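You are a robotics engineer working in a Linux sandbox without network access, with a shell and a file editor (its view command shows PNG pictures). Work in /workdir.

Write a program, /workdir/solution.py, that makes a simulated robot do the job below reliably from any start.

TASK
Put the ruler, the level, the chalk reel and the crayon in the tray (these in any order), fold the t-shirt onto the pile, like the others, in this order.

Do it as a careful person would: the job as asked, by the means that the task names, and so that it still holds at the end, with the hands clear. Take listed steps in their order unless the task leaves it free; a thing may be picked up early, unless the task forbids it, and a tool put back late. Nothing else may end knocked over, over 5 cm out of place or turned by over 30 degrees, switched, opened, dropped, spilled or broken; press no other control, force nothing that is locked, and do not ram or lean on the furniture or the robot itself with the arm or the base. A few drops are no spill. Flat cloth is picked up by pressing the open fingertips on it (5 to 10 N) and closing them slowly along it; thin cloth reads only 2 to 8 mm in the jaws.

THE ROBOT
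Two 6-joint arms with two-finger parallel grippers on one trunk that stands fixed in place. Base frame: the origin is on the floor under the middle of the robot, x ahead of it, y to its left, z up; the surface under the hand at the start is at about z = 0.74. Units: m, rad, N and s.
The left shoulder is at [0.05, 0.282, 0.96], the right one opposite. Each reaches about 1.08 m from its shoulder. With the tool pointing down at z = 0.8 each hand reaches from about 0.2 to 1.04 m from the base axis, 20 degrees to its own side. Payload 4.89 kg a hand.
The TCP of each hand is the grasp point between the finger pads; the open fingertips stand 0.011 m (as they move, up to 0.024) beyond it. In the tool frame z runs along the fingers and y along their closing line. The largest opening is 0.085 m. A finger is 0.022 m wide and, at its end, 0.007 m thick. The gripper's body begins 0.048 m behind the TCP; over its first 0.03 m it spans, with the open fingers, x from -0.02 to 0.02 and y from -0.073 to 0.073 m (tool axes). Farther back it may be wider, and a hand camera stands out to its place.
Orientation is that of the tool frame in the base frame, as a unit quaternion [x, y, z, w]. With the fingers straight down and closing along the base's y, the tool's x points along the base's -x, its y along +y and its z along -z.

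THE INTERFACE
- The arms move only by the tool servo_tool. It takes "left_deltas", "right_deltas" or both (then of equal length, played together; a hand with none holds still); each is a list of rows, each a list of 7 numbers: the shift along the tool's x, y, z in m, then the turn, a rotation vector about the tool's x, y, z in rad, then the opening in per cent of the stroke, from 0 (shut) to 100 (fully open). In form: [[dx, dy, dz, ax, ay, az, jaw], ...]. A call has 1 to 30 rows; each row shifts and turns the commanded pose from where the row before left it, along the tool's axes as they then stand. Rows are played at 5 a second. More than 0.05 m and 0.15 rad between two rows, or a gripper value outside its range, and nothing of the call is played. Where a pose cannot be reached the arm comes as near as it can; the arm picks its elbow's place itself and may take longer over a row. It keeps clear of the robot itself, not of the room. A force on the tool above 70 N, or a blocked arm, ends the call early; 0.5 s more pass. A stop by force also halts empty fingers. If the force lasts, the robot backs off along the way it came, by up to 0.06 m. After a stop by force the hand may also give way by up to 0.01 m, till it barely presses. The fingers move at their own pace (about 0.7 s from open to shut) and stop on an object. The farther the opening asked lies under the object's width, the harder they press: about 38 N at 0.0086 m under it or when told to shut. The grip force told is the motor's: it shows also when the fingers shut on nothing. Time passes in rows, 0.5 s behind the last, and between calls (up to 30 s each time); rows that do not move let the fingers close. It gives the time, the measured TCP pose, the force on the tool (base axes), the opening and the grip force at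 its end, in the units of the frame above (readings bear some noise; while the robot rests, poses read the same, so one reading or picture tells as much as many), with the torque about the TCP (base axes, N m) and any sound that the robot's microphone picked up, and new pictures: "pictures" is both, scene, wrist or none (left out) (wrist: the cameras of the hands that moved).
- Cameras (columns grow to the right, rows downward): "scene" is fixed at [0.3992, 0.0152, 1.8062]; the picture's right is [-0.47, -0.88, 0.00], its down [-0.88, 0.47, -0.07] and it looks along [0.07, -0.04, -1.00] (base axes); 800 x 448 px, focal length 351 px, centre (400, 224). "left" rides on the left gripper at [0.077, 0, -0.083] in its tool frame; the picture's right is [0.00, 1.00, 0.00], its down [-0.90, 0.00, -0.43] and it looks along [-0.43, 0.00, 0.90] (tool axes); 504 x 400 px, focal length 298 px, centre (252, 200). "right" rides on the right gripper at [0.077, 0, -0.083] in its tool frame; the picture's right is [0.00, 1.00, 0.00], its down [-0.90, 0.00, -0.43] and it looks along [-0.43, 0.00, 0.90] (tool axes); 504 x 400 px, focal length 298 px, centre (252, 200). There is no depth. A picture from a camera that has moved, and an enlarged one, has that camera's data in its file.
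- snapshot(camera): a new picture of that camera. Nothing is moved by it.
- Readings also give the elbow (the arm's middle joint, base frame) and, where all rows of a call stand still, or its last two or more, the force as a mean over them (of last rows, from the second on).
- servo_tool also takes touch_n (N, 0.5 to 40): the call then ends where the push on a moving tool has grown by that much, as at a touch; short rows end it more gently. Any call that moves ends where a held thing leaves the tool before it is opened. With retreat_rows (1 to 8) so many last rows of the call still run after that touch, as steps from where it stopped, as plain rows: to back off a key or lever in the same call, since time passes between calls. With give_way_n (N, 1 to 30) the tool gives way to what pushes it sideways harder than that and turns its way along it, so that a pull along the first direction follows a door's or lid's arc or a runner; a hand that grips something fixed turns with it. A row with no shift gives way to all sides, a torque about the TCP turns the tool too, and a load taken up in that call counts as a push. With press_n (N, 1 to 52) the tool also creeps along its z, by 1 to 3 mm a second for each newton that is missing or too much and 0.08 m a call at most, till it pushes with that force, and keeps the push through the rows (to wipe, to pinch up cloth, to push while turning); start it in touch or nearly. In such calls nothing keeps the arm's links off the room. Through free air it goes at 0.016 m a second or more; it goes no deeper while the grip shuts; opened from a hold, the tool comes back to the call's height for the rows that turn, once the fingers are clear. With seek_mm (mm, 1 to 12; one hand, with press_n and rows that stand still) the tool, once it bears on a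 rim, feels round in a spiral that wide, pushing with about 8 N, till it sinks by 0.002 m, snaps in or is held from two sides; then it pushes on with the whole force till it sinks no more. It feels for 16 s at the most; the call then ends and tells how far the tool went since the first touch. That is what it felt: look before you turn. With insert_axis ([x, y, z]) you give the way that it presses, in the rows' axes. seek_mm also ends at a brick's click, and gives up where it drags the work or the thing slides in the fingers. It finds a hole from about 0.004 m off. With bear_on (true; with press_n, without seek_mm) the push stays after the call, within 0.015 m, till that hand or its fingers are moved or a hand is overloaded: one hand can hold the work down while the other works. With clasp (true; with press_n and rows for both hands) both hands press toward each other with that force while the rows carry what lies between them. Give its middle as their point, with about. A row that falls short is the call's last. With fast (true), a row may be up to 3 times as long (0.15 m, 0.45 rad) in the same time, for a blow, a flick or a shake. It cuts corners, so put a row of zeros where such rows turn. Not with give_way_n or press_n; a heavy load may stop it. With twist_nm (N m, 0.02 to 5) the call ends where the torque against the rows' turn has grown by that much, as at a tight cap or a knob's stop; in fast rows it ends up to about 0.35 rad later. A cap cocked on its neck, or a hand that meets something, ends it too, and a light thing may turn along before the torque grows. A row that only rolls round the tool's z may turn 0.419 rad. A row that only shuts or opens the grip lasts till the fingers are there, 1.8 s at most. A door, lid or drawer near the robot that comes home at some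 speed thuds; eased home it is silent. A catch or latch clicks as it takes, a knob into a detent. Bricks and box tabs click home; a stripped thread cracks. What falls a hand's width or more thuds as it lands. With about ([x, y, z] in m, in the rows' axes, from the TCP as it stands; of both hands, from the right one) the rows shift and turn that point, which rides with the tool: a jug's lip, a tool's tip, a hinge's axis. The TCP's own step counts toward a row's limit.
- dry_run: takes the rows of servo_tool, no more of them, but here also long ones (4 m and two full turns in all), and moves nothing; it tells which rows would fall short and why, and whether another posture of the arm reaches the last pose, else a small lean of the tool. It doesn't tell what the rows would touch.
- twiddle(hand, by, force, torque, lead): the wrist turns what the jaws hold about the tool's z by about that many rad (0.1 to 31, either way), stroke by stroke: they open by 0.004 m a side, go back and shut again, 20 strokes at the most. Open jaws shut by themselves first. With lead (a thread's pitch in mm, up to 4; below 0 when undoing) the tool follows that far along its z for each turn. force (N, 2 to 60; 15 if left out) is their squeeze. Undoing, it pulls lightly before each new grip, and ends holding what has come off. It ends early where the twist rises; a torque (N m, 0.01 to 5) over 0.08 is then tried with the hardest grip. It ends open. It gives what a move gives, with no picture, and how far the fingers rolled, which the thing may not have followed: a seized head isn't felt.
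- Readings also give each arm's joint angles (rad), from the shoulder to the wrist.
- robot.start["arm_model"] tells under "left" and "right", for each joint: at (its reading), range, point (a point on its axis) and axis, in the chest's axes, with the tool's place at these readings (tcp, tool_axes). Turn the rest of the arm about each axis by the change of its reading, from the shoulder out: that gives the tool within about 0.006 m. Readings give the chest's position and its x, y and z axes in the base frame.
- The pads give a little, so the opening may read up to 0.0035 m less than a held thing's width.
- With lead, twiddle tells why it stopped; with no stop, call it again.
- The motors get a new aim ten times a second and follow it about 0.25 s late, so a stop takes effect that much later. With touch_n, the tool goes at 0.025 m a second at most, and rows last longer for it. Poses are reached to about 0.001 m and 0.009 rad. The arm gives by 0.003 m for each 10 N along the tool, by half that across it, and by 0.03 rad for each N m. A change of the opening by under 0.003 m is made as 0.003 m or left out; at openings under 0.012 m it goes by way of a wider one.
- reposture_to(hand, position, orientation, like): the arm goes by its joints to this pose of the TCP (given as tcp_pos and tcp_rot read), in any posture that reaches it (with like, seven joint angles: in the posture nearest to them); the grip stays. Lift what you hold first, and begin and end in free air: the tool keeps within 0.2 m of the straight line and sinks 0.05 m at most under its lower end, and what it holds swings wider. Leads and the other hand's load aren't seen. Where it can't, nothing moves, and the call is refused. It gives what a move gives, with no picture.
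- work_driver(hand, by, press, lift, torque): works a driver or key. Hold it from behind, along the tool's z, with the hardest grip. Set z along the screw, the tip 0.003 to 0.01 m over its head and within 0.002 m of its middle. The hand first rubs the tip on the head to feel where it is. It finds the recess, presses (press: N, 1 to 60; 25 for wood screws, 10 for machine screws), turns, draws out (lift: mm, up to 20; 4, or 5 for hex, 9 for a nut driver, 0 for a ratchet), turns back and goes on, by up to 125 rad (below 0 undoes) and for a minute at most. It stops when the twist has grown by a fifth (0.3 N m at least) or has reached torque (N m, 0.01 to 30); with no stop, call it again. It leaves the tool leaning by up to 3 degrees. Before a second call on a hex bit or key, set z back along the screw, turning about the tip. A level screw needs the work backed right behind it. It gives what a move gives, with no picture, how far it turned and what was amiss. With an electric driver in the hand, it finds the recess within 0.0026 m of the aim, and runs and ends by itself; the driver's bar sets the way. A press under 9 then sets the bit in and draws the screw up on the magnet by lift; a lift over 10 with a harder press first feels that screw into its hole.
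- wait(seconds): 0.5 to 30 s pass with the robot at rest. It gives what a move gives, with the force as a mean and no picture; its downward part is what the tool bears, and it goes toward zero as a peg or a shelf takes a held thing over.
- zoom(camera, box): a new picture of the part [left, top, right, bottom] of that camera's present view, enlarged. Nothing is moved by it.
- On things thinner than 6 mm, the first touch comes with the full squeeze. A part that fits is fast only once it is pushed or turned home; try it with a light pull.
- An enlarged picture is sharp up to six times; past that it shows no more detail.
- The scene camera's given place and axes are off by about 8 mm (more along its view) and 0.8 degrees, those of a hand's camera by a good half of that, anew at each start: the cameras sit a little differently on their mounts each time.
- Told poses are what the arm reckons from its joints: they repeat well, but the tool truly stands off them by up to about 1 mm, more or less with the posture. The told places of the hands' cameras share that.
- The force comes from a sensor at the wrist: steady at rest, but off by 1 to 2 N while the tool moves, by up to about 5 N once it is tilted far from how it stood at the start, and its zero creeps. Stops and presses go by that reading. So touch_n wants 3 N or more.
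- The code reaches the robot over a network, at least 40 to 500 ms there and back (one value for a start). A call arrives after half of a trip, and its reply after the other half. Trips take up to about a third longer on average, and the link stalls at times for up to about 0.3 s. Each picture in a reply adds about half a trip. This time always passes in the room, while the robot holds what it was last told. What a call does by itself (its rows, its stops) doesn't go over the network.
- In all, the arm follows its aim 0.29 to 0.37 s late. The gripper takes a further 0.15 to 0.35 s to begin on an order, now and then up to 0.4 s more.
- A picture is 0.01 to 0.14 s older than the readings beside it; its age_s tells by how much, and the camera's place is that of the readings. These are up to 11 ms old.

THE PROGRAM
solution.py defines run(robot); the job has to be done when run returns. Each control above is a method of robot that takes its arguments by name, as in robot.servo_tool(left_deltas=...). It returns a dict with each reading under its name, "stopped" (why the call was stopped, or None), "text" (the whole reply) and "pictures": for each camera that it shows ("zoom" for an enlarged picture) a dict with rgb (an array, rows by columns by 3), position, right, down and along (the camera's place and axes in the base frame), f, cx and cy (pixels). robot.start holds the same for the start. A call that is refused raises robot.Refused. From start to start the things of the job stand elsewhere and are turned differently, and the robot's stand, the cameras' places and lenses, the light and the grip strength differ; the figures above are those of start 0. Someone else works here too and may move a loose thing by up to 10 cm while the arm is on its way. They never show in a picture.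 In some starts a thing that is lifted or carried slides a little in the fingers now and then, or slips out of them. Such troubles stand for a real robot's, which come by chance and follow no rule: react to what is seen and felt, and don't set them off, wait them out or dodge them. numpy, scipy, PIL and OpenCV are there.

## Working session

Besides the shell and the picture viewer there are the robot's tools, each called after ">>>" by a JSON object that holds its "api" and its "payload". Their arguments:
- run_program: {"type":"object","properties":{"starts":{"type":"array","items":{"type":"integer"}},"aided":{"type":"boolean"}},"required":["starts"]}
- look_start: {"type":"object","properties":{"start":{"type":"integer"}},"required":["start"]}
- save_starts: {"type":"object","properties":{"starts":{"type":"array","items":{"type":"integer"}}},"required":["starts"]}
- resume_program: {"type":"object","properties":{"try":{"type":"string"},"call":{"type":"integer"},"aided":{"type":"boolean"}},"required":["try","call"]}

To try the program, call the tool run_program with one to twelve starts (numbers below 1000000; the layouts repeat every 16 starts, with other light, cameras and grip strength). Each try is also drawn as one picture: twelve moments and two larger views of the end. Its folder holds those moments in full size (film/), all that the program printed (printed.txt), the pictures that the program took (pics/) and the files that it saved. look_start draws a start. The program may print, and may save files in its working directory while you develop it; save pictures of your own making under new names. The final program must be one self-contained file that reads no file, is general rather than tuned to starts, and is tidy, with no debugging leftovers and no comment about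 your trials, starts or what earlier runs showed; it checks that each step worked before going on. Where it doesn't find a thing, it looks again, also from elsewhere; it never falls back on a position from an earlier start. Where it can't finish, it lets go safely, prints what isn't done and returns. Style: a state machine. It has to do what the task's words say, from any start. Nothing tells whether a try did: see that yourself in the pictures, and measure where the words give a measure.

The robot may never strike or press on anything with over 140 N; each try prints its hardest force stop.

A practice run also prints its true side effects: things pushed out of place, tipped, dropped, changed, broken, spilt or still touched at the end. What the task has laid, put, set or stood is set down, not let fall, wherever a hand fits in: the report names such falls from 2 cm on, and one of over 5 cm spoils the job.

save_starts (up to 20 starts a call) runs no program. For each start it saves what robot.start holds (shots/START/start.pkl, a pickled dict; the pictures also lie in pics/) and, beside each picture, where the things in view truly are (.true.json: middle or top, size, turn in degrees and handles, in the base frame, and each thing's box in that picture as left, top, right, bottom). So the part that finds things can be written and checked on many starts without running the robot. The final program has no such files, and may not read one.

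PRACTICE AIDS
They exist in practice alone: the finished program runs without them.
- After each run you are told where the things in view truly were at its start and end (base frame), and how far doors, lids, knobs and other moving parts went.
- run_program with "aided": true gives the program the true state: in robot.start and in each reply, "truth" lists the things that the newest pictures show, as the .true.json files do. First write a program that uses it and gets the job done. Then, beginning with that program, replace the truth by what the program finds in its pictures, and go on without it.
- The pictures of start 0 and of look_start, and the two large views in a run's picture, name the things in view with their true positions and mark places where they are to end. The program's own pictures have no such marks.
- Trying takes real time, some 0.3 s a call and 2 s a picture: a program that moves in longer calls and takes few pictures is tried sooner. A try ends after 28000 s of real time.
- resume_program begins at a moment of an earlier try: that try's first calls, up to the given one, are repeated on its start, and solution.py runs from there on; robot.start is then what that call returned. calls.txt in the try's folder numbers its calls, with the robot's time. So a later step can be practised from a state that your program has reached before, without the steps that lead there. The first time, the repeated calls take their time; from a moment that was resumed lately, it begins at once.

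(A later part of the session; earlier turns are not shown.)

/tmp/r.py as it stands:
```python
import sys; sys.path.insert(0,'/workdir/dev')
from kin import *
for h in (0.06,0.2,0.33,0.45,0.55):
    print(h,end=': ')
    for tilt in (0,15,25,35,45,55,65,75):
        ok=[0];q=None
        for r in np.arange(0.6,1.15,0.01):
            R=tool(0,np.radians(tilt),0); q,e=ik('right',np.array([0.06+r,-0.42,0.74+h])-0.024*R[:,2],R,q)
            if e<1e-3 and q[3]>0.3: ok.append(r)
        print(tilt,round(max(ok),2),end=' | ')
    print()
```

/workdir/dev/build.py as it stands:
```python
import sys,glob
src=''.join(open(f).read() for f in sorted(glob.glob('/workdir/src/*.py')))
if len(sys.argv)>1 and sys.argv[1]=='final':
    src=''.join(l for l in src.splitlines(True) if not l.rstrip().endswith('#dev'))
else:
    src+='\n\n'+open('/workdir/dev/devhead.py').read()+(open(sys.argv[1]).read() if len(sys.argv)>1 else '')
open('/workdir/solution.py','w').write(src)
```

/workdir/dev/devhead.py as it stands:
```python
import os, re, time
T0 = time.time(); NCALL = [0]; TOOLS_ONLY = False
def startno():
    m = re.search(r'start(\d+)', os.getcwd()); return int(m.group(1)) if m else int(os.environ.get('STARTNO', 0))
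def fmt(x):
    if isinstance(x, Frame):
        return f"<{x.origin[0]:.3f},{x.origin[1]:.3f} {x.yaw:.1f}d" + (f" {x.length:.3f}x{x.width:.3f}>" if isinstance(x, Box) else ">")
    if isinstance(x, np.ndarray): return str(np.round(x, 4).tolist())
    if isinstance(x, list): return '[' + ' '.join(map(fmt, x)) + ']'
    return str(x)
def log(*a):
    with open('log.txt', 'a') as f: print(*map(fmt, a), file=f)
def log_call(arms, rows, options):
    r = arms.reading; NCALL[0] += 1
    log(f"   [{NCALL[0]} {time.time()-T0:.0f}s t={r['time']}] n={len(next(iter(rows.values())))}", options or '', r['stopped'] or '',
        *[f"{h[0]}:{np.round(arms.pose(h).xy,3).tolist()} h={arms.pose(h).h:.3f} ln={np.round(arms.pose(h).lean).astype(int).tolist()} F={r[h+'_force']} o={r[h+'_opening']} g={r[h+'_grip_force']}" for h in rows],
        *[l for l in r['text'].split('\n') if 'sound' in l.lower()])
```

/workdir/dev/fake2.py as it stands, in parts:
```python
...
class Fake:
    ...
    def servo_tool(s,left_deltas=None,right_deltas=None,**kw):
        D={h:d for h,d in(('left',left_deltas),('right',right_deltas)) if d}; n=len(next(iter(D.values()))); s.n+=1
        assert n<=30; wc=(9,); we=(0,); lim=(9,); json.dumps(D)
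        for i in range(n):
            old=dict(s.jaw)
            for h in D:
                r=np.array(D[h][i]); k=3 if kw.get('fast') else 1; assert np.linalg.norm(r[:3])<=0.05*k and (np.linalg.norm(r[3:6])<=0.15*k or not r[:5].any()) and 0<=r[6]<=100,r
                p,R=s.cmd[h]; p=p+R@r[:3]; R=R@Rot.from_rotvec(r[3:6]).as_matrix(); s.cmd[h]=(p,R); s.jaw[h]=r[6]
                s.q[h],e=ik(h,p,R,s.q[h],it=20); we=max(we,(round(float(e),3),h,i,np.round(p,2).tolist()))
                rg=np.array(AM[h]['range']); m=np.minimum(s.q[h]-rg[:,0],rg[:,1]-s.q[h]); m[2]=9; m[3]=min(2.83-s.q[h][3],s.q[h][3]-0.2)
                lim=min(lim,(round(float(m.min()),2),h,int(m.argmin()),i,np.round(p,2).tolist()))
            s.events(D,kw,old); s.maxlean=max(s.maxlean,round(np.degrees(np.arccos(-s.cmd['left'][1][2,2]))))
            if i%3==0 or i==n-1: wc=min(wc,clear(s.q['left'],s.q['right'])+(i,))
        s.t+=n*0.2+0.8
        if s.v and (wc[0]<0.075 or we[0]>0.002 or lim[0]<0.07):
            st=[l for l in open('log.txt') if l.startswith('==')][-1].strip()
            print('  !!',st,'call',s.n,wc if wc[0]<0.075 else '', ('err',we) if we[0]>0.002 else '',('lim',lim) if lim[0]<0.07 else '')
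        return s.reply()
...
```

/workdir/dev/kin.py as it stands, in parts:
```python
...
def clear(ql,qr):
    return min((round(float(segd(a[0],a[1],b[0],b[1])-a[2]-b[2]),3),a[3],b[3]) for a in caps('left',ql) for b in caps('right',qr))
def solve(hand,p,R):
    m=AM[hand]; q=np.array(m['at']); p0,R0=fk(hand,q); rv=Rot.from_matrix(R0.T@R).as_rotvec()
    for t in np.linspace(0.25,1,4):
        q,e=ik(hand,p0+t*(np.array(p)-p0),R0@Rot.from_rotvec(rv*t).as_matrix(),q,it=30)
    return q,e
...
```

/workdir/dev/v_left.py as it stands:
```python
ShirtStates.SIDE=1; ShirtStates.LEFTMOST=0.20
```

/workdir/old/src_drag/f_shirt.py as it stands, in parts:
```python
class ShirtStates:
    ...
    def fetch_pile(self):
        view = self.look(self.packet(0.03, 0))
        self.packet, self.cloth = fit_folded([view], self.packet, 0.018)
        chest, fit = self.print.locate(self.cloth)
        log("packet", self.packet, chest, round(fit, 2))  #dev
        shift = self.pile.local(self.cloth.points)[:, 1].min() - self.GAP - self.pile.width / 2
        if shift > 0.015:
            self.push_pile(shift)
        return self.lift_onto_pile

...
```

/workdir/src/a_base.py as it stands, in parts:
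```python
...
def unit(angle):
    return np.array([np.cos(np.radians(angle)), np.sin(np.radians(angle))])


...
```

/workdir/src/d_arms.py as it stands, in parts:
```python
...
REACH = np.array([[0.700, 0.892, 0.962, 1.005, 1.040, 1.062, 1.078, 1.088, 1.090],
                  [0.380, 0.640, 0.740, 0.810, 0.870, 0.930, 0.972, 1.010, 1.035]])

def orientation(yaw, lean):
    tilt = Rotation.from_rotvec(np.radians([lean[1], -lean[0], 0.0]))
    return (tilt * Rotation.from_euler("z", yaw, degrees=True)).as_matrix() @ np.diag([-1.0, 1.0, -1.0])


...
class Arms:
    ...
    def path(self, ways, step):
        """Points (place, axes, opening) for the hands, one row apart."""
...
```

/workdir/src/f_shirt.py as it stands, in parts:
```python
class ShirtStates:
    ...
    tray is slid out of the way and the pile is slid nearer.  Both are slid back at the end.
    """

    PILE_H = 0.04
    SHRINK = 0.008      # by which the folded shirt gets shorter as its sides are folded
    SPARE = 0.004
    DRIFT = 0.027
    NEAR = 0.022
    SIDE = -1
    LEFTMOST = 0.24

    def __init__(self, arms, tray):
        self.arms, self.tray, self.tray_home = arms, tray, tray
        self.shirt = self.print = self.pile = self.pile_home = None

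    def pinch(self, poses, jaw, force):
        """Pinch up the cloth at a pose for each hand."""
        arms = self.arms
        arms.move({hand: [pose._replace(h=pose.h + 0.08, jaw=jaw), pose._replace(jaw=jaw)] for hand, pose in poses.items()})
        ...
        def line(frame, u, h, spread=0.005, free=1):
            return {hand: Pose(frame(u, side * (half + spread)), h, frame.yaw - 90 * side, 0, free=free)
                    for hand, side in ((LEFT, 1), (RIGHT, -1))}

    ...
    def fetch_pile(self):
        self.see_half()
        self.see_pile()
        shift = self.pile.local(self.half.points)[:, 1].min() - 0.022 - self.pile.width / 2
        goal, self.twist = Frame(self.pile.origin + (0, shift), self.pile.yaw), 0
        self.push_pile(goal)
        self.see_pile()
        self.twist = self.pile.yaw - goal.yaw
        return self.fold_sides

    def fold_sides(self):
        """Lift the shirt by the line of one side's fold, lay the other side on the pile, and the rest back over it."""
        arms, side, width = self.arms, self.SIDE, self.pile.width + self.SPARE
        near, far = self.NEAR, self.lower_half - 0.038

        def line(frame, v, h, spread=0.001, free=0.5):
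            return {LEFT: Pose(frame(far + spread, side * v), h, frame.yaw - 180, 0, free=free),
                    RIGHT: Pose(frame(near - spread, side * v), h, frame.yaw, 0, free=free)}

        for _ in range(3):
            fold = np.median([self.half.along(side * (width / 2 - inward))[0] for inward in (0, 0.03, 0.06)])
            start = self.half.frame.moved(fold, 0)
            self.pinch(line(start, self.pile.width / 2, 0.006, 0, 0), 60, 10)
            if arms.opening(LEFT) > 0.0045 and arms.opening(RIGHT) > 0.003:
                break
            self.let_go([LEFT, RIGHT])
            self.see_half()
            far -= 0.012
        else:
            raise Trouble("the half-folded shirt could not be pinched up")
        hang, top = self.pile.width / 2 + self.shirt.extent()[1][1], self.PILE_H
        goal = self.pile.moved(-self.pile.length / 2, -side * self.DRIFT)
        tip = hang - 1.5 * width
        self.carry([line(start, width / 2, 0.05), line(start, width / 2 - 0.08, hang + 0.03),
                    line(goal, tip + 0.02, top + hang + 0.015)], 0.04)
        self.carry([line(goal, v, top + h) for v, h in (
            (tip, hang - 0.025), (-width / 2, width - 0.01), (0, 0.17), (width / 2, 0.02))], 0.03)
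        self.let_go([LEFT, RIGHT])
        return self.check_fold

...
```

```bash
cd /workdir; sed -i 's/np.arccos(-s.cmd\[.left.\]\[1\]\[2,2\])/np.arccos(min(1,-s.cmd["left"][1][2,2]))/' dev/fake2.py; sed -i 's/for tilt in (0,15,25,35,45,55,65,75)/for tilt in (-40,-20,0)/; s/np.arange(0.6,1.15,0.01)/np.arange(0.3,1.15,0.01)/' /tmp/r.py; python3 /tmp/r.py; cat > dev/ff.sh <<'E'
#!/bin/bash
# ff.sh variant-or-"" starts...
cd /workdir; python3 dev/build.py $1; shift; A=(); B=(); i=0; for s in "$@"; do if ((i++%2)); then B+=($s); else A+=($s); fi; done
python3 dev/fake2.py ${A[@]} > /tmp/f1.txt 2>/tmp/e1.txt & python3 dev/fake2.py ${B[@]} > /tmp/f2.txt 2>/tmp/e2.txt; wait; cat /tmp/f1.txt /tmp/f2.txt | cut -c1-200; tail -q -n 4 /tmp/e1.txt /tmp/e2.txt | cut -c1-200
E
chmod +x dev/ff.sh; dev/ff.sh "" 0 14 7 11 12 13; dev/ff.sh dev/v_left.py 0 14 7 11 12 13
```

```text
0.06: -40 0.71 | -20 0.81 | 0 0.91 | 
0.2: -40 0.68 | -20 0.77 | 0 0.87 | 
0.33: -40 0.63 | -20 0.71 | 0 0.82 | 
0.45: -40 0.55 | -20 0.63 | 0 0.74 | 
0.55: -40 0.46 | -20 0.54 | 0 0.65 | 
start 0
  !! == fold_sides call 71 (0.034, 'w2', 'fing', 28)  
  !! == fold_sides call 72 (0.034, 'w2', 'fing', 0)  
  !! == fold_sides call 74 (0.073, 'w2', 'w2', 2)  
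  time 256 calls 94 lean 63 pile off [-0.  0.] shirt [ 0.009 -0.003] ['table 1.128 0.484 place <0.368,0.234 1.0d>']
start 7
  !! == fold_sides call 72 (0.054, 'w2', 'fing', 28)  
  !! == fold_sides call 73 (0.058, 'w2', 'w2', 0)  
  !! == fold_sides call 74 (0.074, 'w2', 'w3', 0)  
  !! == fold_sides call 75 (0.068, 'w2', 'w3', 2)  
  time 264 calls 95 lean 49 pile off [ 0. -0.] shirt [ 0.011 -0.002] ['table 1.028 0.634 place <0.330,0.240 0.9d>']
start 12
  !! == fold_sides call 73 (0.036, 'w3', 'w2', 28)  
  !! == fold_sides call 74 (0.04, 'w2', 'w2', 0)  
  !! == fold_sides call 75 (0.066, 'w2', 'w3', 0)  
  !! == fold_sides call 76 (0.059, 'w2', 'w3', 2)  
  time 265 calls 96 lean 44 pile off [-0.  0.] shirt [ 0.01  -0.002] ['table 0.98 0.584 place <0.330,0.240 1.0d>']
start 14
  !! == fold_sides call 75 (0.042, 'w2', 'fing', 28)  
  !! == fold_sides call 76 (0.045, 'w2', 'fing', 0)  
  !! == fold_sides call 77 (0.067, 'w2', 'w3', 0)  
  !! == fold_sides call 78 (0.065, 'w2', 'w3', 2)  
  time 271 calls 99 lean 61 pile off [ 0. -0.] shirt [ 0.009 -0.002] ['table 1.032 0.434 place <0.330,0.184 0.7d>']
start 11
  !! == fold_sides call 76 (0.039, 'w3', 'w2', 27)  
  !! == fold_sides call 77 (0.038, 'w3', 'w2', 0)  
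  !! == fold_sides call 78 (0.056, 'w2', 'w3', 0)  
  !! == fold_sides call 79 (0.054, 'w2', 'w3', 2)  
  !! == check_fold call 80 (0.074, 'w3', 'w3', 0)  
  time 274 calls 99 lean 56 pile off [-0.  0.] shirt [ 0.009 -0.002] ['table 0.98 0.434 place <0.330,0.184 0.8d>']
start 13
  !! == fold_sides call 71 (0.045, 'w2', 'fing', 28)  
  !! == fold_sides call 72 (0.051, 'w2', 'fing', 0)  
  time 253 calls 94 lean 55 pile off [ 0. -0.] shirt [ 0.01  -0.001] ['table 1.08 0.484 place <0.330,0.234 1.0d>']
start 0
  !! == fold_sides call 68  ('err', (0.051, 'left', 20, [0.66, 0.35, 0.77])) ('lim', (0.0, 'left', 6, 16, [0.64, 0.36, 0.87]))
  !! == fold_sides call 69  ('err', (0.051, 'left', 4, [0.66, 0.35, 0.77])) ('lim', (0.0, 'left', 6, 0, [0.66, 0.35, 0.77]))
  !! == fold_sides call 70  ('err', (0.051, 'left', 4, [0.66, 0.35, 0.77])) ('lim', (0.0, 'left', 6, 0, [0.66, 0.35, 0.77]))
  !! == fold_sides call 71 (0.01, 'elb', 'cam', 15) ('err', (0.052, 'left', 1, [0.66, 0.35, 0.81])) ('lim', (0.0, 'left', 6, 0, [0.66, 0.35, 0.79]))
  !! == fold_sides call 72 (0.04, 'w2', 'fing', 6) ('err', (0.262, 'left', 11, [0.63, -0.49, 1.06])) ('lim', (-0.17, 'left', 3, 10, [0.63, -0.46, 1.08]))
  time 255 calls 94 lean 66 pile off [-0.  0.] shirt [0.01  0.002] ['table 1.128 0.484 place <0.368,0.200 1.0d>']
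start 7
  !! == fold_sides call 69 (0.07, 'up', 'w2', 18) ('err', (0.053, 'left', 20, [0.61, 0.34, 0.77])) ('lim', (0.0, 'left', 6, 16, [0.6, 0.36, 0.87]))
  !! == fold_sides call 70  ('err', (0.053, 'left', 4, [0.61, 0.34, 0.77])) ('lim', (0.0, 'left', 6, 0, [0.61, 0.34, 0.77]))
  !! == fold_sides call 71  ('err', (0.053, 'left', 4, [0.61, 0.34, 0.77])) ('lim', (0.0, 'left', 6, 0, [0.61, 0.34, 0.77]))
  !! == fold_sides call 72 (0.023, 'elb', 'cam', 15) ('err', (0.055, 'left', 1, [0.62, 0.35, 0.81])) ('lim', (0.0, 'left', 6, 0, [0.62, 0.35, 0.79]))
  !! == fold_sides call 73 (0.055, 'w2', 'fing', 12)  
  time 264 calls 95 lean 63 pile off [ 0. -0.] shirt [0.013 0.002] ['table 1.028 0.634 place <0.330,0.200 0.9d>']
start 12
  !! == fold_sides call 70 (0.072, 'up', 'w2', 18) ('err', (0.053, 'left', 19, [0.62, 0.34, 0.77])) ('lim', (0.0, 'left', 6, 15, [0.6, 0.36, 0.87]))
  !! == fold_sides call 71  ('err', (0.053, 'left', 4, [0.62, 0.34, 0.77])) ('lim', (0.0, 'left', 6, 0, [0.62, 0.34, 0.77]))
  !! == fold_sides call 72  ('err', (0.053, 'left', 4, [0.62, 0.34, 0.77])) ('lim', (0.0, 'left', 6, 0, [0.62, 0.34, 0.77]))
  !! == fold_sides call 73 (0.023, 'elb', 'cam', 15) ('err', (0.054, 'left', 1, [0.62, 0.35, 0.81])) ('lim', (0.0, 'left', 6, 0, [0.62, 0.35, 0.79]))
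  !! == fold_sides call 74 (0.045, 'w2', 'w3', 6)  
  time 265 calls 96 lean 52 pile off [-0.  0.] shirt [0.01  0.002] ['table 0.98 0.584 place <0.330,0.200 1.0d>']
start 14
  !! == fold_sides call 72  ('err', (0.045, 'left', 20, [0.62, 0.33, 0.77])) ('lim', (0.0, 'left', 6, 16, [0.6, 0.34, 0.87]))
  !! == fold_sides call 73  ('err', (0.045, 'left', 4, [0.62, 0.33, 0.77])) ('lim', (0.0, 'left', 6, 0, [0.62, 0.33, 0.77]))
  !! == fold_sides call 74  ('err', (0.045, 'left', 4, [0.62, 0.33, 0.77])) ('lim', (0.0, 'left', 6, 0, [0.62, 0.33, 0.77]))
  !! == fold_sides call 75 (0.029, 'elb', 'cam', 15) ('err', (0.046, 'left', 1, [0.62, 0.33, 0.81])) ('lim', (0.0, 'left', 6, 0, [0.62, 0.33, 0.79]))
  !! == fold_sides call 76 (0.052, 'w2', 'fing', 9)  ('lim', (0.06, 'left', 3, 11, [0.53, -0.5, 1.06]))
  time 271 calls 99 lean 64 pile off [ 0. -0.] shirt [0.011 0.002] ['table 1.032 0.434 place <0.330,0.184 0.7d>']
start 11
  !! == fold_sides call 73  ('err', (0.045, 'left', 19, [0.62, 0.33, 0.77])) ('lim', (0.0, 'left', 6, 15, [0.6, 0.34, 0.87]))
  !! == fold_sides call 74  ('err', (0.045, 'left', 4, [0.62, 0.33, 0.77])) ('lim', (0.0, 'left', 6, 0, [0.62, 0.33, 0.77]))
  !! == fold_sides call 75  ('err', (0.045, 'left', 4, [0.62, 0.33, 0.77])) ('lim', (0.0, 'left', 6, 0, [0.62, 0.33, 0.77]))
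  !! == fold_sides call 76 (0.028, 'elb', 'cam', 15) ('err', (0.046, 'left', 1, [0.62, 0.33, 0.81])) ('lim', (0.0, 'left', 6, 0, [0.62, 0.33, 0.79]))
  !! == fold_sides call 77 (0.044, 'w2', 'w3', 3)  
  time 274 calls 99 lean 61 pile off [-0.  0.] shirt [0.01  0.002] ['table 0.98 0.434 place <0.330,0.184 0.8d>']
start 13
  !! == fold_sides call 68 (0.069, 'up', 'w2', 18) ('err', (0.053, 'left', 20, [0.62, 0.35, 0.77])) ('lim', (0.0, 'left', 6, 16, [0.6, 0.36, 0.87]))
  !! == fold_sides call 69  ('err', (0.053, 'left', 4, [0.62, 0.35, 0.77])) ('lim', (0.0, 'left', 6, 0, [0.62, 0.35, 0.77]))
  !! == fold_sides call 70  ('err', (0.053, 'left', 4, [0.62, 0.35, 0.77])) ('lim', (0.0, 'left', 6, 0, [0.62, 0.35, 0.77]))
  !! == fold_sides call 71 (0.02, 'elb', 'cam', 15) ('err', (0.054, 'left', 1, [0.62, 0.35, 0.81])) ('lim', (0.0, 'left', 6, 0, [0.62, 0.35, 0.79]))
  !! == fold_sides call 72 (0.049, 'w2', 'fing', 9)  ('lim', (-0.01, 'left', 3, 11, [0.58, -0.48, 1.06]))
  time 253 calls 94 lean 65 pile off [ 0. -0.] shirt [0.01  0.002] ['table 1.08 0.484 place <0.330,0.200 1.0d>']
```

```bash
cd /workdir; sed -i 's/\[0.380, 0.640/[0.450, 0.640/' src/d_arms.py; python3 dev/build.py; cat > /tmp/o.py <<'E'
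import sys; sys.path[:0]=['/workdir','/workdir/dev']
from kin import *; import solution as m
def P(hand,xy,h,yaw,lean):
    R=m.orientation(yaw,lean); return np.r_[xy,0.74+h]-0.024*R[:,2],R
for name,hem,yp in(('0',0.368,-0.30),('14',0.268,-0.35),('12',0.218,-0.29)):
  for v,h in((-0.07,0.565),(-0.12,0.06)):
    L=(hem-0.005+0.29,yp+v); Rr=(hem-0.005+0.022,yp+v); print(name,v,h)
    for phi in(-105,-90,-75,-60):
        for a in range(0,86,5):
            ql,e=solve('left',*P('left',L,h,-179,a*m.unit(phi)))
            if e<1e-3 and ql[3]>0.35: break
        else: continue
        out=[]
        for rl in((0,0),(0,15),(0,30),(15,0),(-15,0),(-15,20)):
            qr,e=solve('right',*P('right',Rr,h,1,rl)); out.append((rl,clear(ql,qr)[0] if e<1e-3 else None))
        print('   ',phi,a,out)
E
python3 /tmp/o.py
```

```text
0 -0.07 0.565
    -75 65 [((0, 0), 0.181), ((0, 15), 0.186), ((0, 30), 0.19), ((15, 0), 0.197), ((-15, 0), 0.152), ((-15, 20), 0.166)]
    -60 60 [((0, 0), 0.14), ((0, 15), 0.151), ((0, 30), 0.163), ((15, 0), 0.153), ((-15, 0), 0.123), ((-15, 20), 0.14)]
0 -0.12 0.06
    -90 40 [((0, 0), 0.192), ((0, 15), 0.195), ((0, 30), 0.199), ((15, 0), 0.209), ((-15, 0), 0.159), ((-15, 20), 0.174)]
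    -75 35 [((0, 0), 0.168), ((0, 15), 0.183), ((0, 30), 0.187), ((15, 0), 0.196), ((-15, 0), 0.134), ((-15, 20), 0.161)]
    -60 30 [((0, 0), 0.137), ((0, 15), 0.161), ((0, 30), 0.169), ((15, 0), 0.17), ((-15, 0), 0.105), ((-15, 20), 0.141)]
14 -0.07 0.565
    -90 65 [((0, 0), 0.197), ((0, 15), 0.201), ((0, 30), 0.205), ((15, 0), 0.152), ((-15, 0), 0.174), ((-15, 20), 0.186)]
    -75 60 [((0, 0), 0.18), ((0, 15), 0.185), ((0, 30), 0.189), ((15, 0), 0.128), ((-15, 0), 0.153), ((-15, 20), 0.166)]
    -60 55 [((0, 0), 0.143), ((0, 15), 0.153), ((0, 30), 0.164), ((15, 0), 0.105), ((-15, 0), 0.12), ((-15, 20), 0.141)]
14 -0.12 0.06
    -105 40 [((0, 0), 0.202), ((0, 15), 0.205), ((0, 30), 0.209), ((15, 0), None), ((-15, 0), 0.175), ((-15, 20), 0.187)]
    -90 30 [((0, 0), 0.19), ((0, 15), 0.193), ((0, 30), 0.196), ((15, 0), None), ((-15, 0), 0.154), ((-15, 20), 0.173)]
    -75 30 [((0, 0), 0.171), ((0, 15), 0.172), ((0, 30), 0.169), ((15, 0), None), ((-15, 0), 0.133), ((-15, 20), 0.161)]
    -60 30 [((0, 0), 0.146), ((0, 15), 0.14), ((0, 30), 0.137), ((15, 0), None), ((-15, 0), 0.109), ((-15, 20), 0.143)]
12 -0.07 0.565
    -105 55 [((0, 0), 0.208), ((0, 15), 0.197), ((0, 30), 0.176), ((15, 0), None), ((-15, 0), 0.183), ((-15, 20), 0.196)]
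    -90 45 [((0, 0), 0.193), ((0, 15), 0.177), ((0, 30), 0.162), ((15, 0), None), ((-15, 0), 0.163), ((-15, 20), 0.177)]
    -75 45 [((0, 0), 0.179), ((0, 15), 0.173), ((0, 30), 0.168), ((15, 0), None), ((-15, 0), 0.142), ((-15, 20), 0.163)]
    -60 40 [((0, 0), 0.145), ((0, 15), 0.151), ((0, 30), 0.147), ((15, 0), None), ((-15, 0), 0.111), ((-15, 20), 0.145)]
12 -0.12 0.06
    -105 10 [((0, 0), None), ((0, 15), 0.095), ((0, 30), 0.167), ((15, 0), None), ((-15, 0), 0.134), ((-15, 20), 0.162)]
    -90 10 [((0, 0), None), ((0, 15), 0.086), ((0, 30), 0.16), ((15, 0), None), ((-15, 0), 0.125), ((-15, 20), 0.156)]
    -75 10 [((0, 0), None), ((0, 15), 0.078), ((0, 30), 0.152), ((15, 0), None), ((-15, 0), 0.116), ((-15, 20), 0.149)]
    -60 10 [((0, 0), None), ((0, 15), 0.073), ((0, 30), 0.141), ((15, 0), None), ((-15, 0), 0.107), ((-15, 20), 0.14)]
```

```bash
cd /workdir; sed -i 's/def line(frame, v, h, spread=0.001, free=0.5):/def line(frame, v, h, spread=0.001, free=1.4):/' src/f_shirt.py; sed -i 's/wc\[0\]<0.075/wc[0]<0.09/g' dev/fake2.py; dev/ff.sh "" 0 14 7 11 12 13 2 8
```

```text
start 0
  !! == fold_sides call 71 (0.057, 'elb', 'cam', 15)  
  time 256 calls 94 lean 59 pile off [ 0. -0.] shirt [ 0.008 -0.002] ['table 1.128 0.484 place <0.368,0.234 0.8d>']
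start 7
  !! == fold_sides call 72 (0.057, 'elb', 'cam', 15)  
  time 264 calls 95 lean 44 pile off [ 0. -0.] shirt [ 0.009 -0.002] ['table 1.028 0.634 place <0.330,0.240 1.0d>']
start 12
  !! == fold_sides call 75 (0.059, 'elb', 'cam', 15)  
  time 270 calls 98 lean 40 pile off [-0.  0.] shirt [ 0.009 -0.002] ['table 0.98 0.584 place <0.330,0.240 0.7d>']
start 2
  !! == fold_sides call 74 (0.06, 'elb', 'cam', 15)  
  time 275 calls 98 lean 41 pile off [-0.  0.] shirt [ 0.01  -0.002] ['table 0.98 0.484 place <0.330,0.234 0.8d>']
start 14
  !! == fold_sides call 75 (0.081, 'elb', 'cam', 15)  
  time 271 calls 99 lean 55 pile off [-0.  0.] shirt [ 0.01  -0.002] ['table 1.032 0.434 place <0.330,0.184 0.8d>']
start 11
  !! == fold_sides call 77 (0.082, 'elb', 'cam', 15)  
  time 276 calls 100 lean 49 pile off [ 0. -0.] shirt [ 0.011 -0.003] ['table 0.98 0.434 place <0.330,0.184 1.1d>']
start 13
  !! == fold_sides call 71 (0.058, 'elb', 'cam', 15)  
  time 253 calls 94 lean 51 pile off [ 0. -0.] shirt [ 0.009 -0.002] ['table 1.08 0.484 place <0.330,0.234 0.7d>']
start 8
  !! == fold_sides call 72 (0.057, 'elb', 'cam', 15)  
  time 259 calls 95 lean 50 pile off [ 0. -0.] shirt [ 0.011 -0.002] ['table 1.08 0.584 place <0.330,0.240 0.8d>']
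```

```bash
cd /workdir; python3 - <<'E'
p='src/f_shirt.py'; s=open(p).read()
s=s.replace("line(start, width / 2 - 0.08, hang + 0.03),","line(start, width / 2 + 0.10, hang - 0.04),")
s=s.replace(".min() - 0.022 - self.pile.width / 2",".min() - self.GAP - self.pile.width / 2")
s=s.replace("    SIDE = -1\n","    SIDE = -1\n    GAP = 0.022\n")
open(p,'w').write(s)
E
echo "if startno() in (15,9): ShirtStates.GAP=-0.07" > dev/v1.py; dev/ff.sh dev/v1.py 0 12 9 11
```

```text
start 0
  time 255 calls 94 lean 59 pile off [ 0. -0.] shirt [ 0.008 -0.002] ['table 1.128 0.484 place <0.368,0.234 0.8d>']
start 9
  time 262 calls 96 lean 26 pile off [ 0.    -0.002] shirt [0.045 0.018] ['table 0.98 0.484 place <0.330,0.234 1.0d>']
start 12
  time 269 calls 98 lean 40 pile off [-0.  0.] shirt [ 0.009 -0.002] ['table 0.98 0.584 place <0.330,0.240 0.7d>']
start 11
  time 275 calls 100 lean 49 pile off [ 0. -0.] shirt [ 0.011 -0.003] ['table 0.98 0.434 place <0.330,0.184 1.1d>']
```

>>> {"api": "run_program", "payload": {"starts": [0,14,11,2,13,12,7,8,1,4,15,9]}}

```text
start 0: the program ran to its end; ended at 314 s after 115 calls; force stops 1, the hardest at 70 N; side effects: shirt pile was pushed out of place; shirt pile was pushed out of place; shirt pile is still touched; shirt is still touched; picture: runs/012_start0/film.png
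truly, at the start (base frame, m): ruler middle [0.542, 0.306, 0.748], turned -35.0 degrees; tray top [0.662, 0.126, 0.744], turned 89.0 degrees; level middle [0.49, 0.175, 0.749], turned 1.0 degrees; chalk reel middle [0.414, 0.048, 0.755], turned -6.0 degrees; crayon middle [0.479, -0.02, 0.748], turned 0.0 degrees; blue t-shirt middle [0.735, -0.319, 0.742], its own corners (two of the hem, then the upper outer ends) [[0.355, -0.09, 0.742], [0.381, -0.587, 0.742], [0.936, -0.671, 0.741], [0.898, 0.052, 0.742]], the middle of its top edge [1.048, -0.303, 0.742], 100% lying open; tray middle [0.662, 0.126, 0.76], turned -91.0 degrees
truly, at the end (base frame, m): ruler middle [0.696, 0.128, 0.752], turned -92.0 degrees; tray top [0.664, 0.126, 0.744], turned 89.0 degrees; level middle [0.654, 0.108, 0.753], turned -91.0 degrees; chalk reel middle [0.612, 0.156, 0.759], turned -89.0 degrees; crayon middle [0.736, 0.128, 0.752], turned -91.0 degrees; blue t-shirt middle [0.476, -0.445, 0.802], its own corners (two of the hem, then the upper outer ends) [[0.616, -0.46, 0.786], [0.583, -0.526, 0.802], [0.553, -0.433, 0.796], [0.495, -0.519, 0.806]], the middle of its top edge [0.658, -0.487, 0.789], 29% lying open; folded blue t-shirt middle [0.499, -0.424, 0.775], turned -110.0 degrees; folded blue t-shirt middle [0.488, -0.541, 0.749], turned -98.0 degrees
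Not done: a move was stopped: stopped in row 9 (right hand): the force on the tool passed its limit at 70 N (the readings are from after the stop); the commanded pose is now the measured one

start 14: the program ran to its end; ended at 315 s after 135 calls; force stops 1, the hardest at 70 N; side effects: shirt pile was pushed out of place; shirt pile was pushed out of place; shirt pile is still touched; picture: runs/012_start14/film.png
truly, at the start (base frame, m): ruler middle [0.41, 0.235, 0.748], turned 153.0 degrees; tray top [0.515, 0.053, 0.744], turned 95.0 degrees; level middle [0.318, 0.119, 0.749], turned -8.0 degrees; chalk reel middle [0.324, 0.011, 0.755], turned 3.0 degrees; crayon middle [0.305, -0.103, 0.748], turned 10.0 degrees; blue t-shirt middle [0.635, -0.369, 0.742], its own corners (two of the hem, then the upper outer ends) [[0.255, -0.14, 0.742], [0.282, -0.637, 0.742], [0.836, -0.721, 0.741], [0.798, 0.002, 0.742]], the middle of its top edge [0.948, -0.352, 0.742], 100% lying open; tray middle [0.515, 0.053, 0.76], turned -85.0 degrees
truly, at the end (base frame, m): ruler middle [0.55, 0.054, 0.752], turned 93.0 degrees; tray top [0.518, 0.053, 0.744], turned 95.0 degrees; level middle [0.509, 0.032, 0.753], turned -86.0 degrees; chalk reel middle [0.463, 0.077, 0.759], turned -85.0 degrees; crayon middle [0.59, 0.057, 0.752], turned -86.0 degrees; blue t-shirt middle [0.431, -0.413, 0.801], its own corners (two of the hem, then the upper outer ends) [[0.568, -0.392, 0.793], [0.565, -0.47, 0.809], [0.503, -0.38, 0.798], [0.47, -0.45, 0.805]], the middle of its top edge [0.62, -0.413, 0.797], 27% lying open; folded blue t-shirt middle [0.446, -0.362, 0.775], turned -92.0 degrees; folded blue t-shirt middle [0.475, -0.465, 0.749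], turned -90.0 degrees; tray middle [0.518, 0.053, 0.76], turned -85.0 degrees
Not done: a move was stopped: stopped in row 5 (right hand): the force on the tool passed its limit at 70 N (the readings are from after the stop); the commanded pose is now the measured one

start 11: the program ran to its end; ended at 295 s after 133 calls; force stops 1, the hardest at 70 N; side effects: shirt pile was pushed out of place; shirt pile was pushed out of place; shirt pile is still touched; picture: runs/012_start11/film.png
truly, at the start (base frame, m): ruler middle [0.383, 0.271, 0.748], turned -114.0 degrees; tray top [0.532, 0.102, 0.744], turned 91.0 degrees; level middle [0.29, 0.077, 0.749], turned 10.0 degrees; chalk reel middle [0.248, 0.0, 0.755], turned -7.0 degrees; crayon middle [0.318, -0.094, 0.748], turned -15.0 degrees; blue t-shirt middle [0.585, -0.369, 0.742], its own corners (two of the hem, then the upper outer ends) [[0.205, -0.14, 0.742], [0.232, -0.637, 0.742], [0.786, -0.721, 0.741], [0.748, 0.002, 0.742]], the middle of its top edge [0.898, -0.352, 0.742], 100% lying open; tray middle [0.532, 0.102, 0.76], turned -89.0 degrees
truly, at the end (base frame, m): ruler middle [0.566, 0.105, 0.752], turned -91.0 degrees; tray top [0.534, 0.102, 0.744], turned 91.0 degrees; level middle [0.524, 0.085, 0.753], turned -89.0 degrees; chalk reel middle [0.481, 0.133, 0.759], turned -89.0 degrees; crayon middle [0.605, 0.106, 0.752], turned -89.0 degrees; blue t-shirt middle [0.353, -0.416, 0.807], its own corners (two of the hem, then the upper outer ends) [[0.501, -0.403, 0.792], [0.461, -0.495, 0.821], [0.41, -0.399, 0.809], [0.399, -0.467, 0.812]], the middle of its top edge [0.535, -0.464, 0.805], 29% lying open; folded blue t-shirt middle [0.37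, -0.376, 0.78], turned -102.0 degrees; folded blue t-shirt middle [0.39, -0.477, 0.749], turned -96.0 degrees; tray middle [0.534, 0.102, 0.76], turned -89.0 degrees
Not done: a move was stopped: stopped in row 5 (right hand): the force on the tool passed its limit at 70 N (the readings are from after the stop); the commanded pose is now the measured one

start 2: the program ran to its end; ended at 302 s after 123 calls; force stops 1, the hardest at 70 N; side effects: shirt pile was pushed out of place; shirt pile was pushed out of place; shirt pile is still touched; picture: runs/012_start2/film.png
truly, at the start (base frame, m): ruler middle [0.289, 0.176, 0.752], turned -32.0 degrees; tray top [0.504, 0.078, 0.744], turned 93.0 degrees; level middle [0.316, 0.071, 0.749], turned 5.0 degrees; chalk reel middle [0.259, -0.038, 0.755], turned 20.0 degrees; crayon middle [0.368, 0.333, 0.748], turned -54.0 degrees; blue t-shirt middle [0.585, -0.319, 0.742], its own corners (two of the hem, then the upper outer ends) [[0.205, -0.09, 0.742], [0.231, -0.587, 0.742], [0.786, -0.671, 0.741], [0.748, 0.052, 0.742]], the middle of its top edge [0.898, -0.303, 0.742], 100% lying open; tray middle [0.504, 0.078, 0.76], turned -87.0 degrees
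truly, at the end (base frame, m): ruler middle [0.542, 0.079, 0.756], turned -88.0 degrees; tray top [0.506, 0.078, 0.744], turned 93.0 degrees; level middle [0.501, 0.058, 0.753], turned -87.0 degrees; chalk reel middle [0.451, 0.101, 0.759], turned -87.0 degrees; crayon middle [0.578, 0.083, 0.752], turned -87.0 degrees; blue t-shirt middle [0.369, -0.337, 0.789], its own corners (two of the hem, then the upper outer ends) [[0.501, -0.317, 0.791], [0.528, -0.379, 0.798], [0.43, -0.288, 0.79], [0.407, -0.405, 0.774]], the middle of its top edge [0.553, -0.323, 0.788], 27% lying open; folded blue t-shirt middle [0.389, -0.253, 0.765], turned -88.0 degrees; tray middle [0.506, 0.078, 0.76], turned -87.0 degrees; folded blue t-shirt middle [0.416, -0.411, 0.749], turned -91.0 degrees
Not done: a move was stopped: stopped in row 17 (right hand): the force on the tool passed its limit at 70 N (the readings are from after the stop); the commanded pose is now the measured one

start 13: the program ran to its end; ended at 177 s after 89 calls; force stops 1, the hardest at 70 N; side effects: shirt pile was pushed out of place; shirt pile is still touched; picture: runs/012_start13/film.png
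truly, at the start (base frame, m): ruler middle [0.415, 0.229, 0.748], turned 136.0 degrees; tray top [0.605, 0.157, 0.744], turned 110.0 degrees; level middle [0.368, 0.121, 0.749], turned -175.0 degrees; chalk reel middle [0.41, 0.05, 0.755], turned -10.0 degrees; crayon middle [0.371, -0.03, 0.748], turned -13.0 degrees; blue t-shirt middle [0.685, -0.319, 0.742], its own corners (two of the hem, then the upper outer ends) [[0.305, -0.09, 0.742], [0.331, -0.587, 0.742], [0.886, -0.671, 0.741], [0.848, 0.052, 0.742]], the middle of its top edge [0.998, -0.303, 0.742], 100% lying open; tray middle [0.605, 0.157, 0.76], turned -70.0 degrees
truly, at the end (base frame, m): ruler middle [0.914, 0.256, 0.752], turned 89.0 degrees; tray top [0.882, 0.255, 0.744], turned 90.0 degrees; level middle [0.874, 0.234, 0.753], turned 91.0 degrees; chalk reel middle [0.83, 0.282, 0.759], turned -90.0 degrees; crayon middle [0.952, 0.256, 0.752], turned -89.0 degrees; blue t-shirt middle [0.49, 0.251, 0.749], its own corners (two of the hem, then the upper outer ends) [[0.543, 0.482, 0.741], [0.553, 0.06, 0.742], [0.582, 0.035, 0.741], [0.567, 0.463, 0.753]], the middle of its top edge [0.685, 0.253, 0.742], 50% lying open; folded blue t-shirt middle [0.508, -0.446, 0.749], turned -90.0 degrees; folded blue t-shirt middle [0.492, -0.423, 0.769], turned -89.0 degrees
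Not done: a move was stopped: stopped in row 14 (right hand): the force on the tool passed its limit at 70 N (the readings are from after the stop); the commanded pose is now the measured one

start 12: the program ran to its end; ended at 217 s after 97 calls; force stops 1, the hardest at 70 N; side effects: shirt pile was pushed out of place; shirt pile is still touched; picture: runs/012_start12/film.png
truly, at the start (base frame, m): ruler middle [0.265, 0.253, 0.748], turned 83.0 degrees; tray top [0.535, 0.246, 0.744], turned 76.0 degrees; level middle [0.36, 0.356, 0.749], turned 93.0 degrees; chalk reel middle [0.346, 0.25, 0.755], turned -171.0 degrees; crayon middle [0.306, 0.151, 0.748], turned -13.0 degrees; blue t-shirt middle [0.585, -0.219, 0.742], its own corners (two of the hem, then the upper outer ends) [[0.205, 0.01, 0.742], [0.231, -0.487, 0.742], [0.786, -0.571, 0.741], [0.748, 0.152, 0.742]], the middle of its top edge [0.898, -0.203, 0.742], 100% lying open; tray middle [0.535, 0.246, 0.76], turned -104.0 degrees
truly, at the end (base frame, m): ruler middle [0.914, 0.345, 0.752], turned 88.0 degrees; tray top [0.882, 0.345, 0.744], turned 90.0 degrees; level middle [0.874, 0.326, 0.753], turned 91.0 degrees; chalk reel middle [0.831, 0.364, 0.759], turned 90.0 degrees; crayon middle [0.953, 0.345, 0.752], turned -90.0 degrees; blue t-shirt middle [0.482, 0.238, 0.745], its own corners (two of the hem, then the upper outer ends) [[0.612, 0.489, 0.742], [0.613, -0.003, 0.741], [0.547, -0.032, 0.741], [0.548, 0.507, 0.741]], the middle of its top edge [0.675, 0.241, 0.742], 55% lying open; folded blue t-shirt middle [0.415, -0.289, 0.749], turned -93.0 degrees; folded blue t-shirt middle [0.393, -0.254, 0.769], turned -90.0 degrees
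Not done: a move was stopped: stopped in row 17 (right hand): the force on the tool passed its limit at 70 N (the readings are from after the stop); the commanded pose is now the measured one

start 7: the program ran to its end; ended at 268 s after 117 calls; force stops 1, the hardest at 70 N; side effects: shirt pile was pushed out of place; shirt pile is still touched; picture: runs/012_start7/film.png
truly, at the start (base frame, m): ruler middle [0.328, 0.375, 0.752], turned -14.0 degrees; tray top [0.564, 0.32, 0.744], turned 71.0 degrees; level middle [0.431, 0.478, 0.749], turned 16.0 degrees; chalk reel middle [0.324, 0.232, 0.755], turned 7.0 degrees; crayon middle [0.372, 0.174, 0.748], turned -1.0 degrees; blue t-shirt middle [0.635, -0.169, 0.742], its own corners (two of the hem, then the upper outer ends) [[0.255, 0.06, 0.742], [0.281, -0.437, 0.742], [0.836, -0.521, 0.741], [0.798, 0.202, 0.742]], the middle of its top edge [0.948, -0.153, 0.742], 100% lying open; tray middle [0.564, 0.32, 0.76], turned -109.0 degrees
truly, at the end (base frame, m): ruler middle [0.599, 0.312, 0.756], turned -109.0 degrees; tray top [0.565, 0.321, 0.744], turned 72.0 degrees; level middle [0.553, 0.303, 0.753], turned -106.0 degrees; chalk reel middle [0.522, 0.363, 0.759], turned -108.0 degrees; crayon middle [0.632, 0.298, 0.752], turned -108.0 degrees; blue t-shirt middle [0.44, -0.514, 0.79], its own corners (two of the hem, then the upper outer ends) [[0.582, -0.469, 0.781], [0.589, -0.555, 0.781], [0.497, -0.463, 0.789], [0.483, -0.543, 0.78]], the middle of its top edge [0.622, -0.496, 0.781], 29% lying open; folded blue t-shirt middle [0.475, -0.487, 0.749], turned -94.0 degrees; folded blue t-shirt middle [0.46, -0.489, 0.769], turned -87.0 degrees; tray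 middle [0.565, 0.321, 0.76], turned -108.0 degrees
Not done: a move was stopped: stopped in row 11 (right hand): the force on the tool passed its limit at 70 N (the readings are from after the stop); the commanded pose is now the measured one

start 8: the program ran to its end; ended at 296 s after 117 calls; force stops 0; side effects: shirt pile was pushed out of place; shirt pile was pushed out of place; shirt pile is still touched; picture: runs/012_start8/film.png
truly, at the start (base frame, m): ruler middle [0.436, 0.398, 0.748], turned -172.0 degrees; tray top [0.619, 0.248, 0.744], turned 76.0 degrees; level middle [0.419, 0.254, 0.749], turned 151.0 degrees; chalk reel middle [0.341, 0.145, 0.755], turned -6.0 degrees; crayon middle [0.394, 0.058, 0.748], turned -21.0 degrees; blue t-shirt middle [0.685, -0.219, 0.742], its own corners (two of the hem, then the upper outer ends) [[0.305, 0.01, 0.742], [0.331, -0.487, 0.742], [0.886, -0.571, 0.741], [0.848, 0.152, 0.742]], the middle of its top edge [0.998, -0.203, 0.742], 100% lying open; tray middle [0.619, 0.248, 0.76], turned -104.0 degrees
truly, at the end (base frame, m): ruler middle [0.653, 0.242, 0.752], turned 74.0 degrees; tray top [0.621, 0.248, 0.744], turned 76.0 degrees; level middle [0.608, 0.231, 0.753], turned 75.0 degrees; chalk reel middle [0.579, 0.289, 0.759], turned -103.0 degrees; crayon middle [0.69, 0.23, 0.752], turned -105.0 degrees; blue t-shirt middle [0.469, -0.343, 0.81], its own corners (two of the hem, then the upper outer ends) [[0.575, -0.362, 0.805], [0.598, -0.374, 0.807], [0.545, -0.296, 0.793], [0.517, -0.425, 0.819]], the middle of its top edge [0.669, -0.342, 0.799], 28% lying open; folded blue t-shirt middle [0.491, -0.323, 0.782], turned -90.0 degrees; tray middle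 [0.621, 0.248, 0.76], turned -104.0 degrees
Not done: a move was stopped: stopped in row 4 (right hand): the held thing left the tool; the commanded pose is now the measured one

start 1: the program ran to its end; ended at 277 s after 117 calls; force stops 1, the hardest at 70 N; side effects: shirt pile was pushed out of place; shirt pile is still touched; picture: runs/012_start1/film.png
truly, at the start (base frame, m): ruler middle [0.349, 0.325, 0.748], turned -99.0 degrees; tray top [0.554, 0.23, 0.744], turned 102.0 degrees; level middle [0.335, 0.23, 0.749], turned 3.0 degrees; chalk reel middle [0.373, 0.162, 0.755], turned 5.0 degrees; crayon middle [0.342, 0.042, 0.748], turned 4.0 degrees; blue t-shirt middle [0.635, -0.219, 0.742], its own corners (two of the hem, then the upper outer ends) [[0.255, 0.01, 0.742], [0.281, -0.487, 0.742], [0.836, -0.571, 0.741], [0.798, 0.152, 0.742]], the middle of its top edge [0.948, -0.203, 0.742], 100% lying open; tray middle [0.554, 0.23, 0.76], turned -78.0 degrees
truly, at the end (base frame, m): ruler middle [0.589, 0.237, 0.752], turned -80.0 degrees; tray top [0.556, 0.229, 0.744], turned 101.0 degrees; level middle [0.553, 0.209, 0.753], turned -77.0 degrees; chalk reel middle [0.5, 0.248, 0.759], turned -78.0 degrees; crayon middle [0.628, 0.245, 0.752], turned -79.0 degrees; blue t-shirt middle [0.418, -0.478, 0.792], its own corners (two of the hem, then the upper outer ends) [[0.562, -0.453, 0.786], [0.566, -0.512, 0.781], [0.474, -0.432, 0.788], [0.46, -0.519, 0.78]], the middle of its top edge [0.602, -0.473, 0.781], 28% lying open; folded blue t-shirt middle [0.454, -0.454, 0.749], turned -93.0 degrees; folded blue t-shirt middle [0.438, -0.472, 0.769], turned -92.0 degrees; tray middle [0.556, 0.229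, 0.76], turned -79.0 degrees
Not done: a move was stopped: stopped in row 11 (right hand): the force on the tool passed its limit at 70 N (the readings are from after the stop); the commanded pose is now the measured one

start 4: the program ran to its end; ended at 297 s after 115 calls; force stops 1, the hardest at 70 N; side effects: shirt pile was pushed out of place; shirt pile was pushed out of place; shirt pile is still touched; picture: runs/012_start4/film.png
truly, at the start (base frame, m): ruler middle [0.396, 0.22, 0.752], turned 6.0 degrees; tray top [0.616, 0.193, 0.744], turned 87.0 degrees; level middle [0.426, 0.161, 0.749], turned 3.0 degrees; chalk reel middle [0.443, 0.088, 0.755], turned 12.0 degrees; crayon middle [0.399, 0.352, 0.748], turned -19.0 degrees; blue t-shirt middle [0.685, -0.219, 0.742], its own corners (two of the hem, then the upper outer ends) [[0.305, 0.01, 0.742], [0.331, -0.487, 0.742], [0.886, -0.571, 0.741], [0.848, 0.152, 0.742]], the middle of its top edge [0.998, -0.203, 0.742], 100% lying open; tray middle [0.616, 0.193, 0.76], turned -93.0 degrees
truly, at the end (base frame, m): ruler middle [0.657, 0.195, 0.756], turned -93.0 degrees; tray top [0.62, 0.192, 0.744], turned 87.0 degrees; level middle [0.615, 0.174, 0.753], turned -92.0 degrees; chalk reel middle [0.571, 0.225, 0.759], turned -93.0 degrees; crayon middle [0.694, 0.192, 0.752], turned -93.0 degrees; blue t-shirt middle [0.465, -0.297, 0.806], its own corners (two of the hem, then the upper outer ends) [[0.611, -0.291, 0.793], [0.581, -0.342, 0.805], [0.526, -0.266, 0.796], [0.514, -0.377, 0.814]], the middle of its top edge [0.655, -0.308, 0.796], 29% lying open; folded blue t-shirt middle [0.482, -0.281, 0.781], turned -96.0 degrees; folded blue t-shirt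 middle [0.5, -0.369, 0.749], turned -94.0 degrees; tray middle [0.62, 0.192, 0.76], turned -93.0 degrees
Not done: a move was stopped: stopped in row 4 (right hand): the force on the tool passed its limit at 70 N (the readings are from after the stop); the commanded pose is now the measured one

start 15: the program ran to its end; ended at 178 s after 86 calls; force stops 0; side effects: shirt is still touched; picture: runs/012_start15/film.png
truly, at the start (base frame, m): ruler middle [0.273, 0.201, 0.748], turned -21.0 degrees; tray top [0.495, 0.086, 0.744], turned 86.0 degrees; level middle [0.38, 0.302, 0.749], turned 166.0 degrees; chalk reel middle [0.287, 0.064, 0.755], turned -10.0 degrees; crayon middle [0.317, -0.02, 0.748], turned -8.0 degrees; blue t-shirt middle [0.585, -0.319, 0.742], its own corners (two of the hem, then the upper outer ends) [[0.205, -0.09, 0.742], [0.232, -0.587, 0.742], [0.786, -0.671, 0.741], [0.748, 0.052, 0.742]], the middle of its top edge [0.898, -0.302, 0.742], 100% lying open; tray middle [0.495, 0.086, 0.76], turned -94.0 degrees
truly, at the end (base frame, m): ruler middle [0.907, 0.248, 0.752], turned -92.0 degrees; tray top [0.876, 0.248, 0.744], turned 90.0 degrees; level middle [0.866, 0.226, 0.753], turned 90.0 degrees; chalk reel middle [0.824, 0.277, 0.759], turned -89.0 degrees; crayon middle [0.945, 0.246, 0.752], turned -91.0 degrees; blue t-shirt middle [0.741, 0.24, 0.995], its own corners (two of the hem, then the upper outer ends) [[0.717, 0.48, 0.849], [0.702, 0.012, 0.854], [0.735, -0.021, 0.898], [0.715, 0.502, 0.896]], the middle of its top edge [0.745, 0.238, 0.804], 8% lying open
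Not done: the controller broke the call off; the robot may have moved

start 9: the program ran to its end; ended at 219 s after 112 calls; force stops 1, the hardest at 70 N; side effects: shirt pile was pushed out of place; shirt pile was pushed out of place; shirt pile is still touched; picture: runs/012_start9/film.png
truly, at the start (base frame, m): ruler middle [0.307, 0.184, 0.752], turned -16.0 degrees; tray top [0.517, 0.151, 0.744], turned 116.0 degrees; level middle [0.339, 0.333, 0.749], turned -94.0 degrees; chalk reel middle [0.32, 0.093, 0.755], turned -161.0 degrees; crayon middle [0.272, -0.033, 0.748], turned 38.0 degrees; blue t-shirt middle [0.585, -0.319, 0.742], its own corners (two of the hem, then the upper outer ends) [[0.205, -0.09, 0.742], [0.232, -0.587, 0.742], [0.786, -0.671, 0.741], [0.748, 0.052, 0.742]], the middle of its top edge [0.898, -0.302, 0.742], 100% lying open; tray middle [0.517, 0.151, 0.76], turned -64.0 degrees
truly, at the end (base frame, m): ruler middle [0.917, 0.25, 0.756], turned -90.0 degrees; tray top [0.882, 0.247, 0.744], turned 90.0 degrees; level middle [0.878, 0.225, 0.753], turned -88.0 degrees; chalk reel middle [0.832, 0.266, 0.759], turned 90.0 degrees; crayon middle [0.953, 0.248, 0.752], turned -89.0 degrees; blue t-shirt middle [0.47, 0.239, 0.741], its own corners (two of the hem, then the upper outer ends) [[0.623, 0.485, 0.741], [0.606, 0.001, 0.742], [0.513, -0.033, 0.741], [0.512, 0.495, 0.629]], the middle of its top edge [0.65, 0.244, 0.742], 51% lying open; folded blue t-shirt middle [0.408, -0.342, 0.749], turned -87.0 degrees; folded blue t-shirt middle [0.395, -0.21, 0.769], turned -88.0 degrees
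Not done: a move was stopped: stopped in row 22 (right hand): the force on the tool passed its limit at 70 N (the readings are from after the stop); the commanded pose is now the measured one
```

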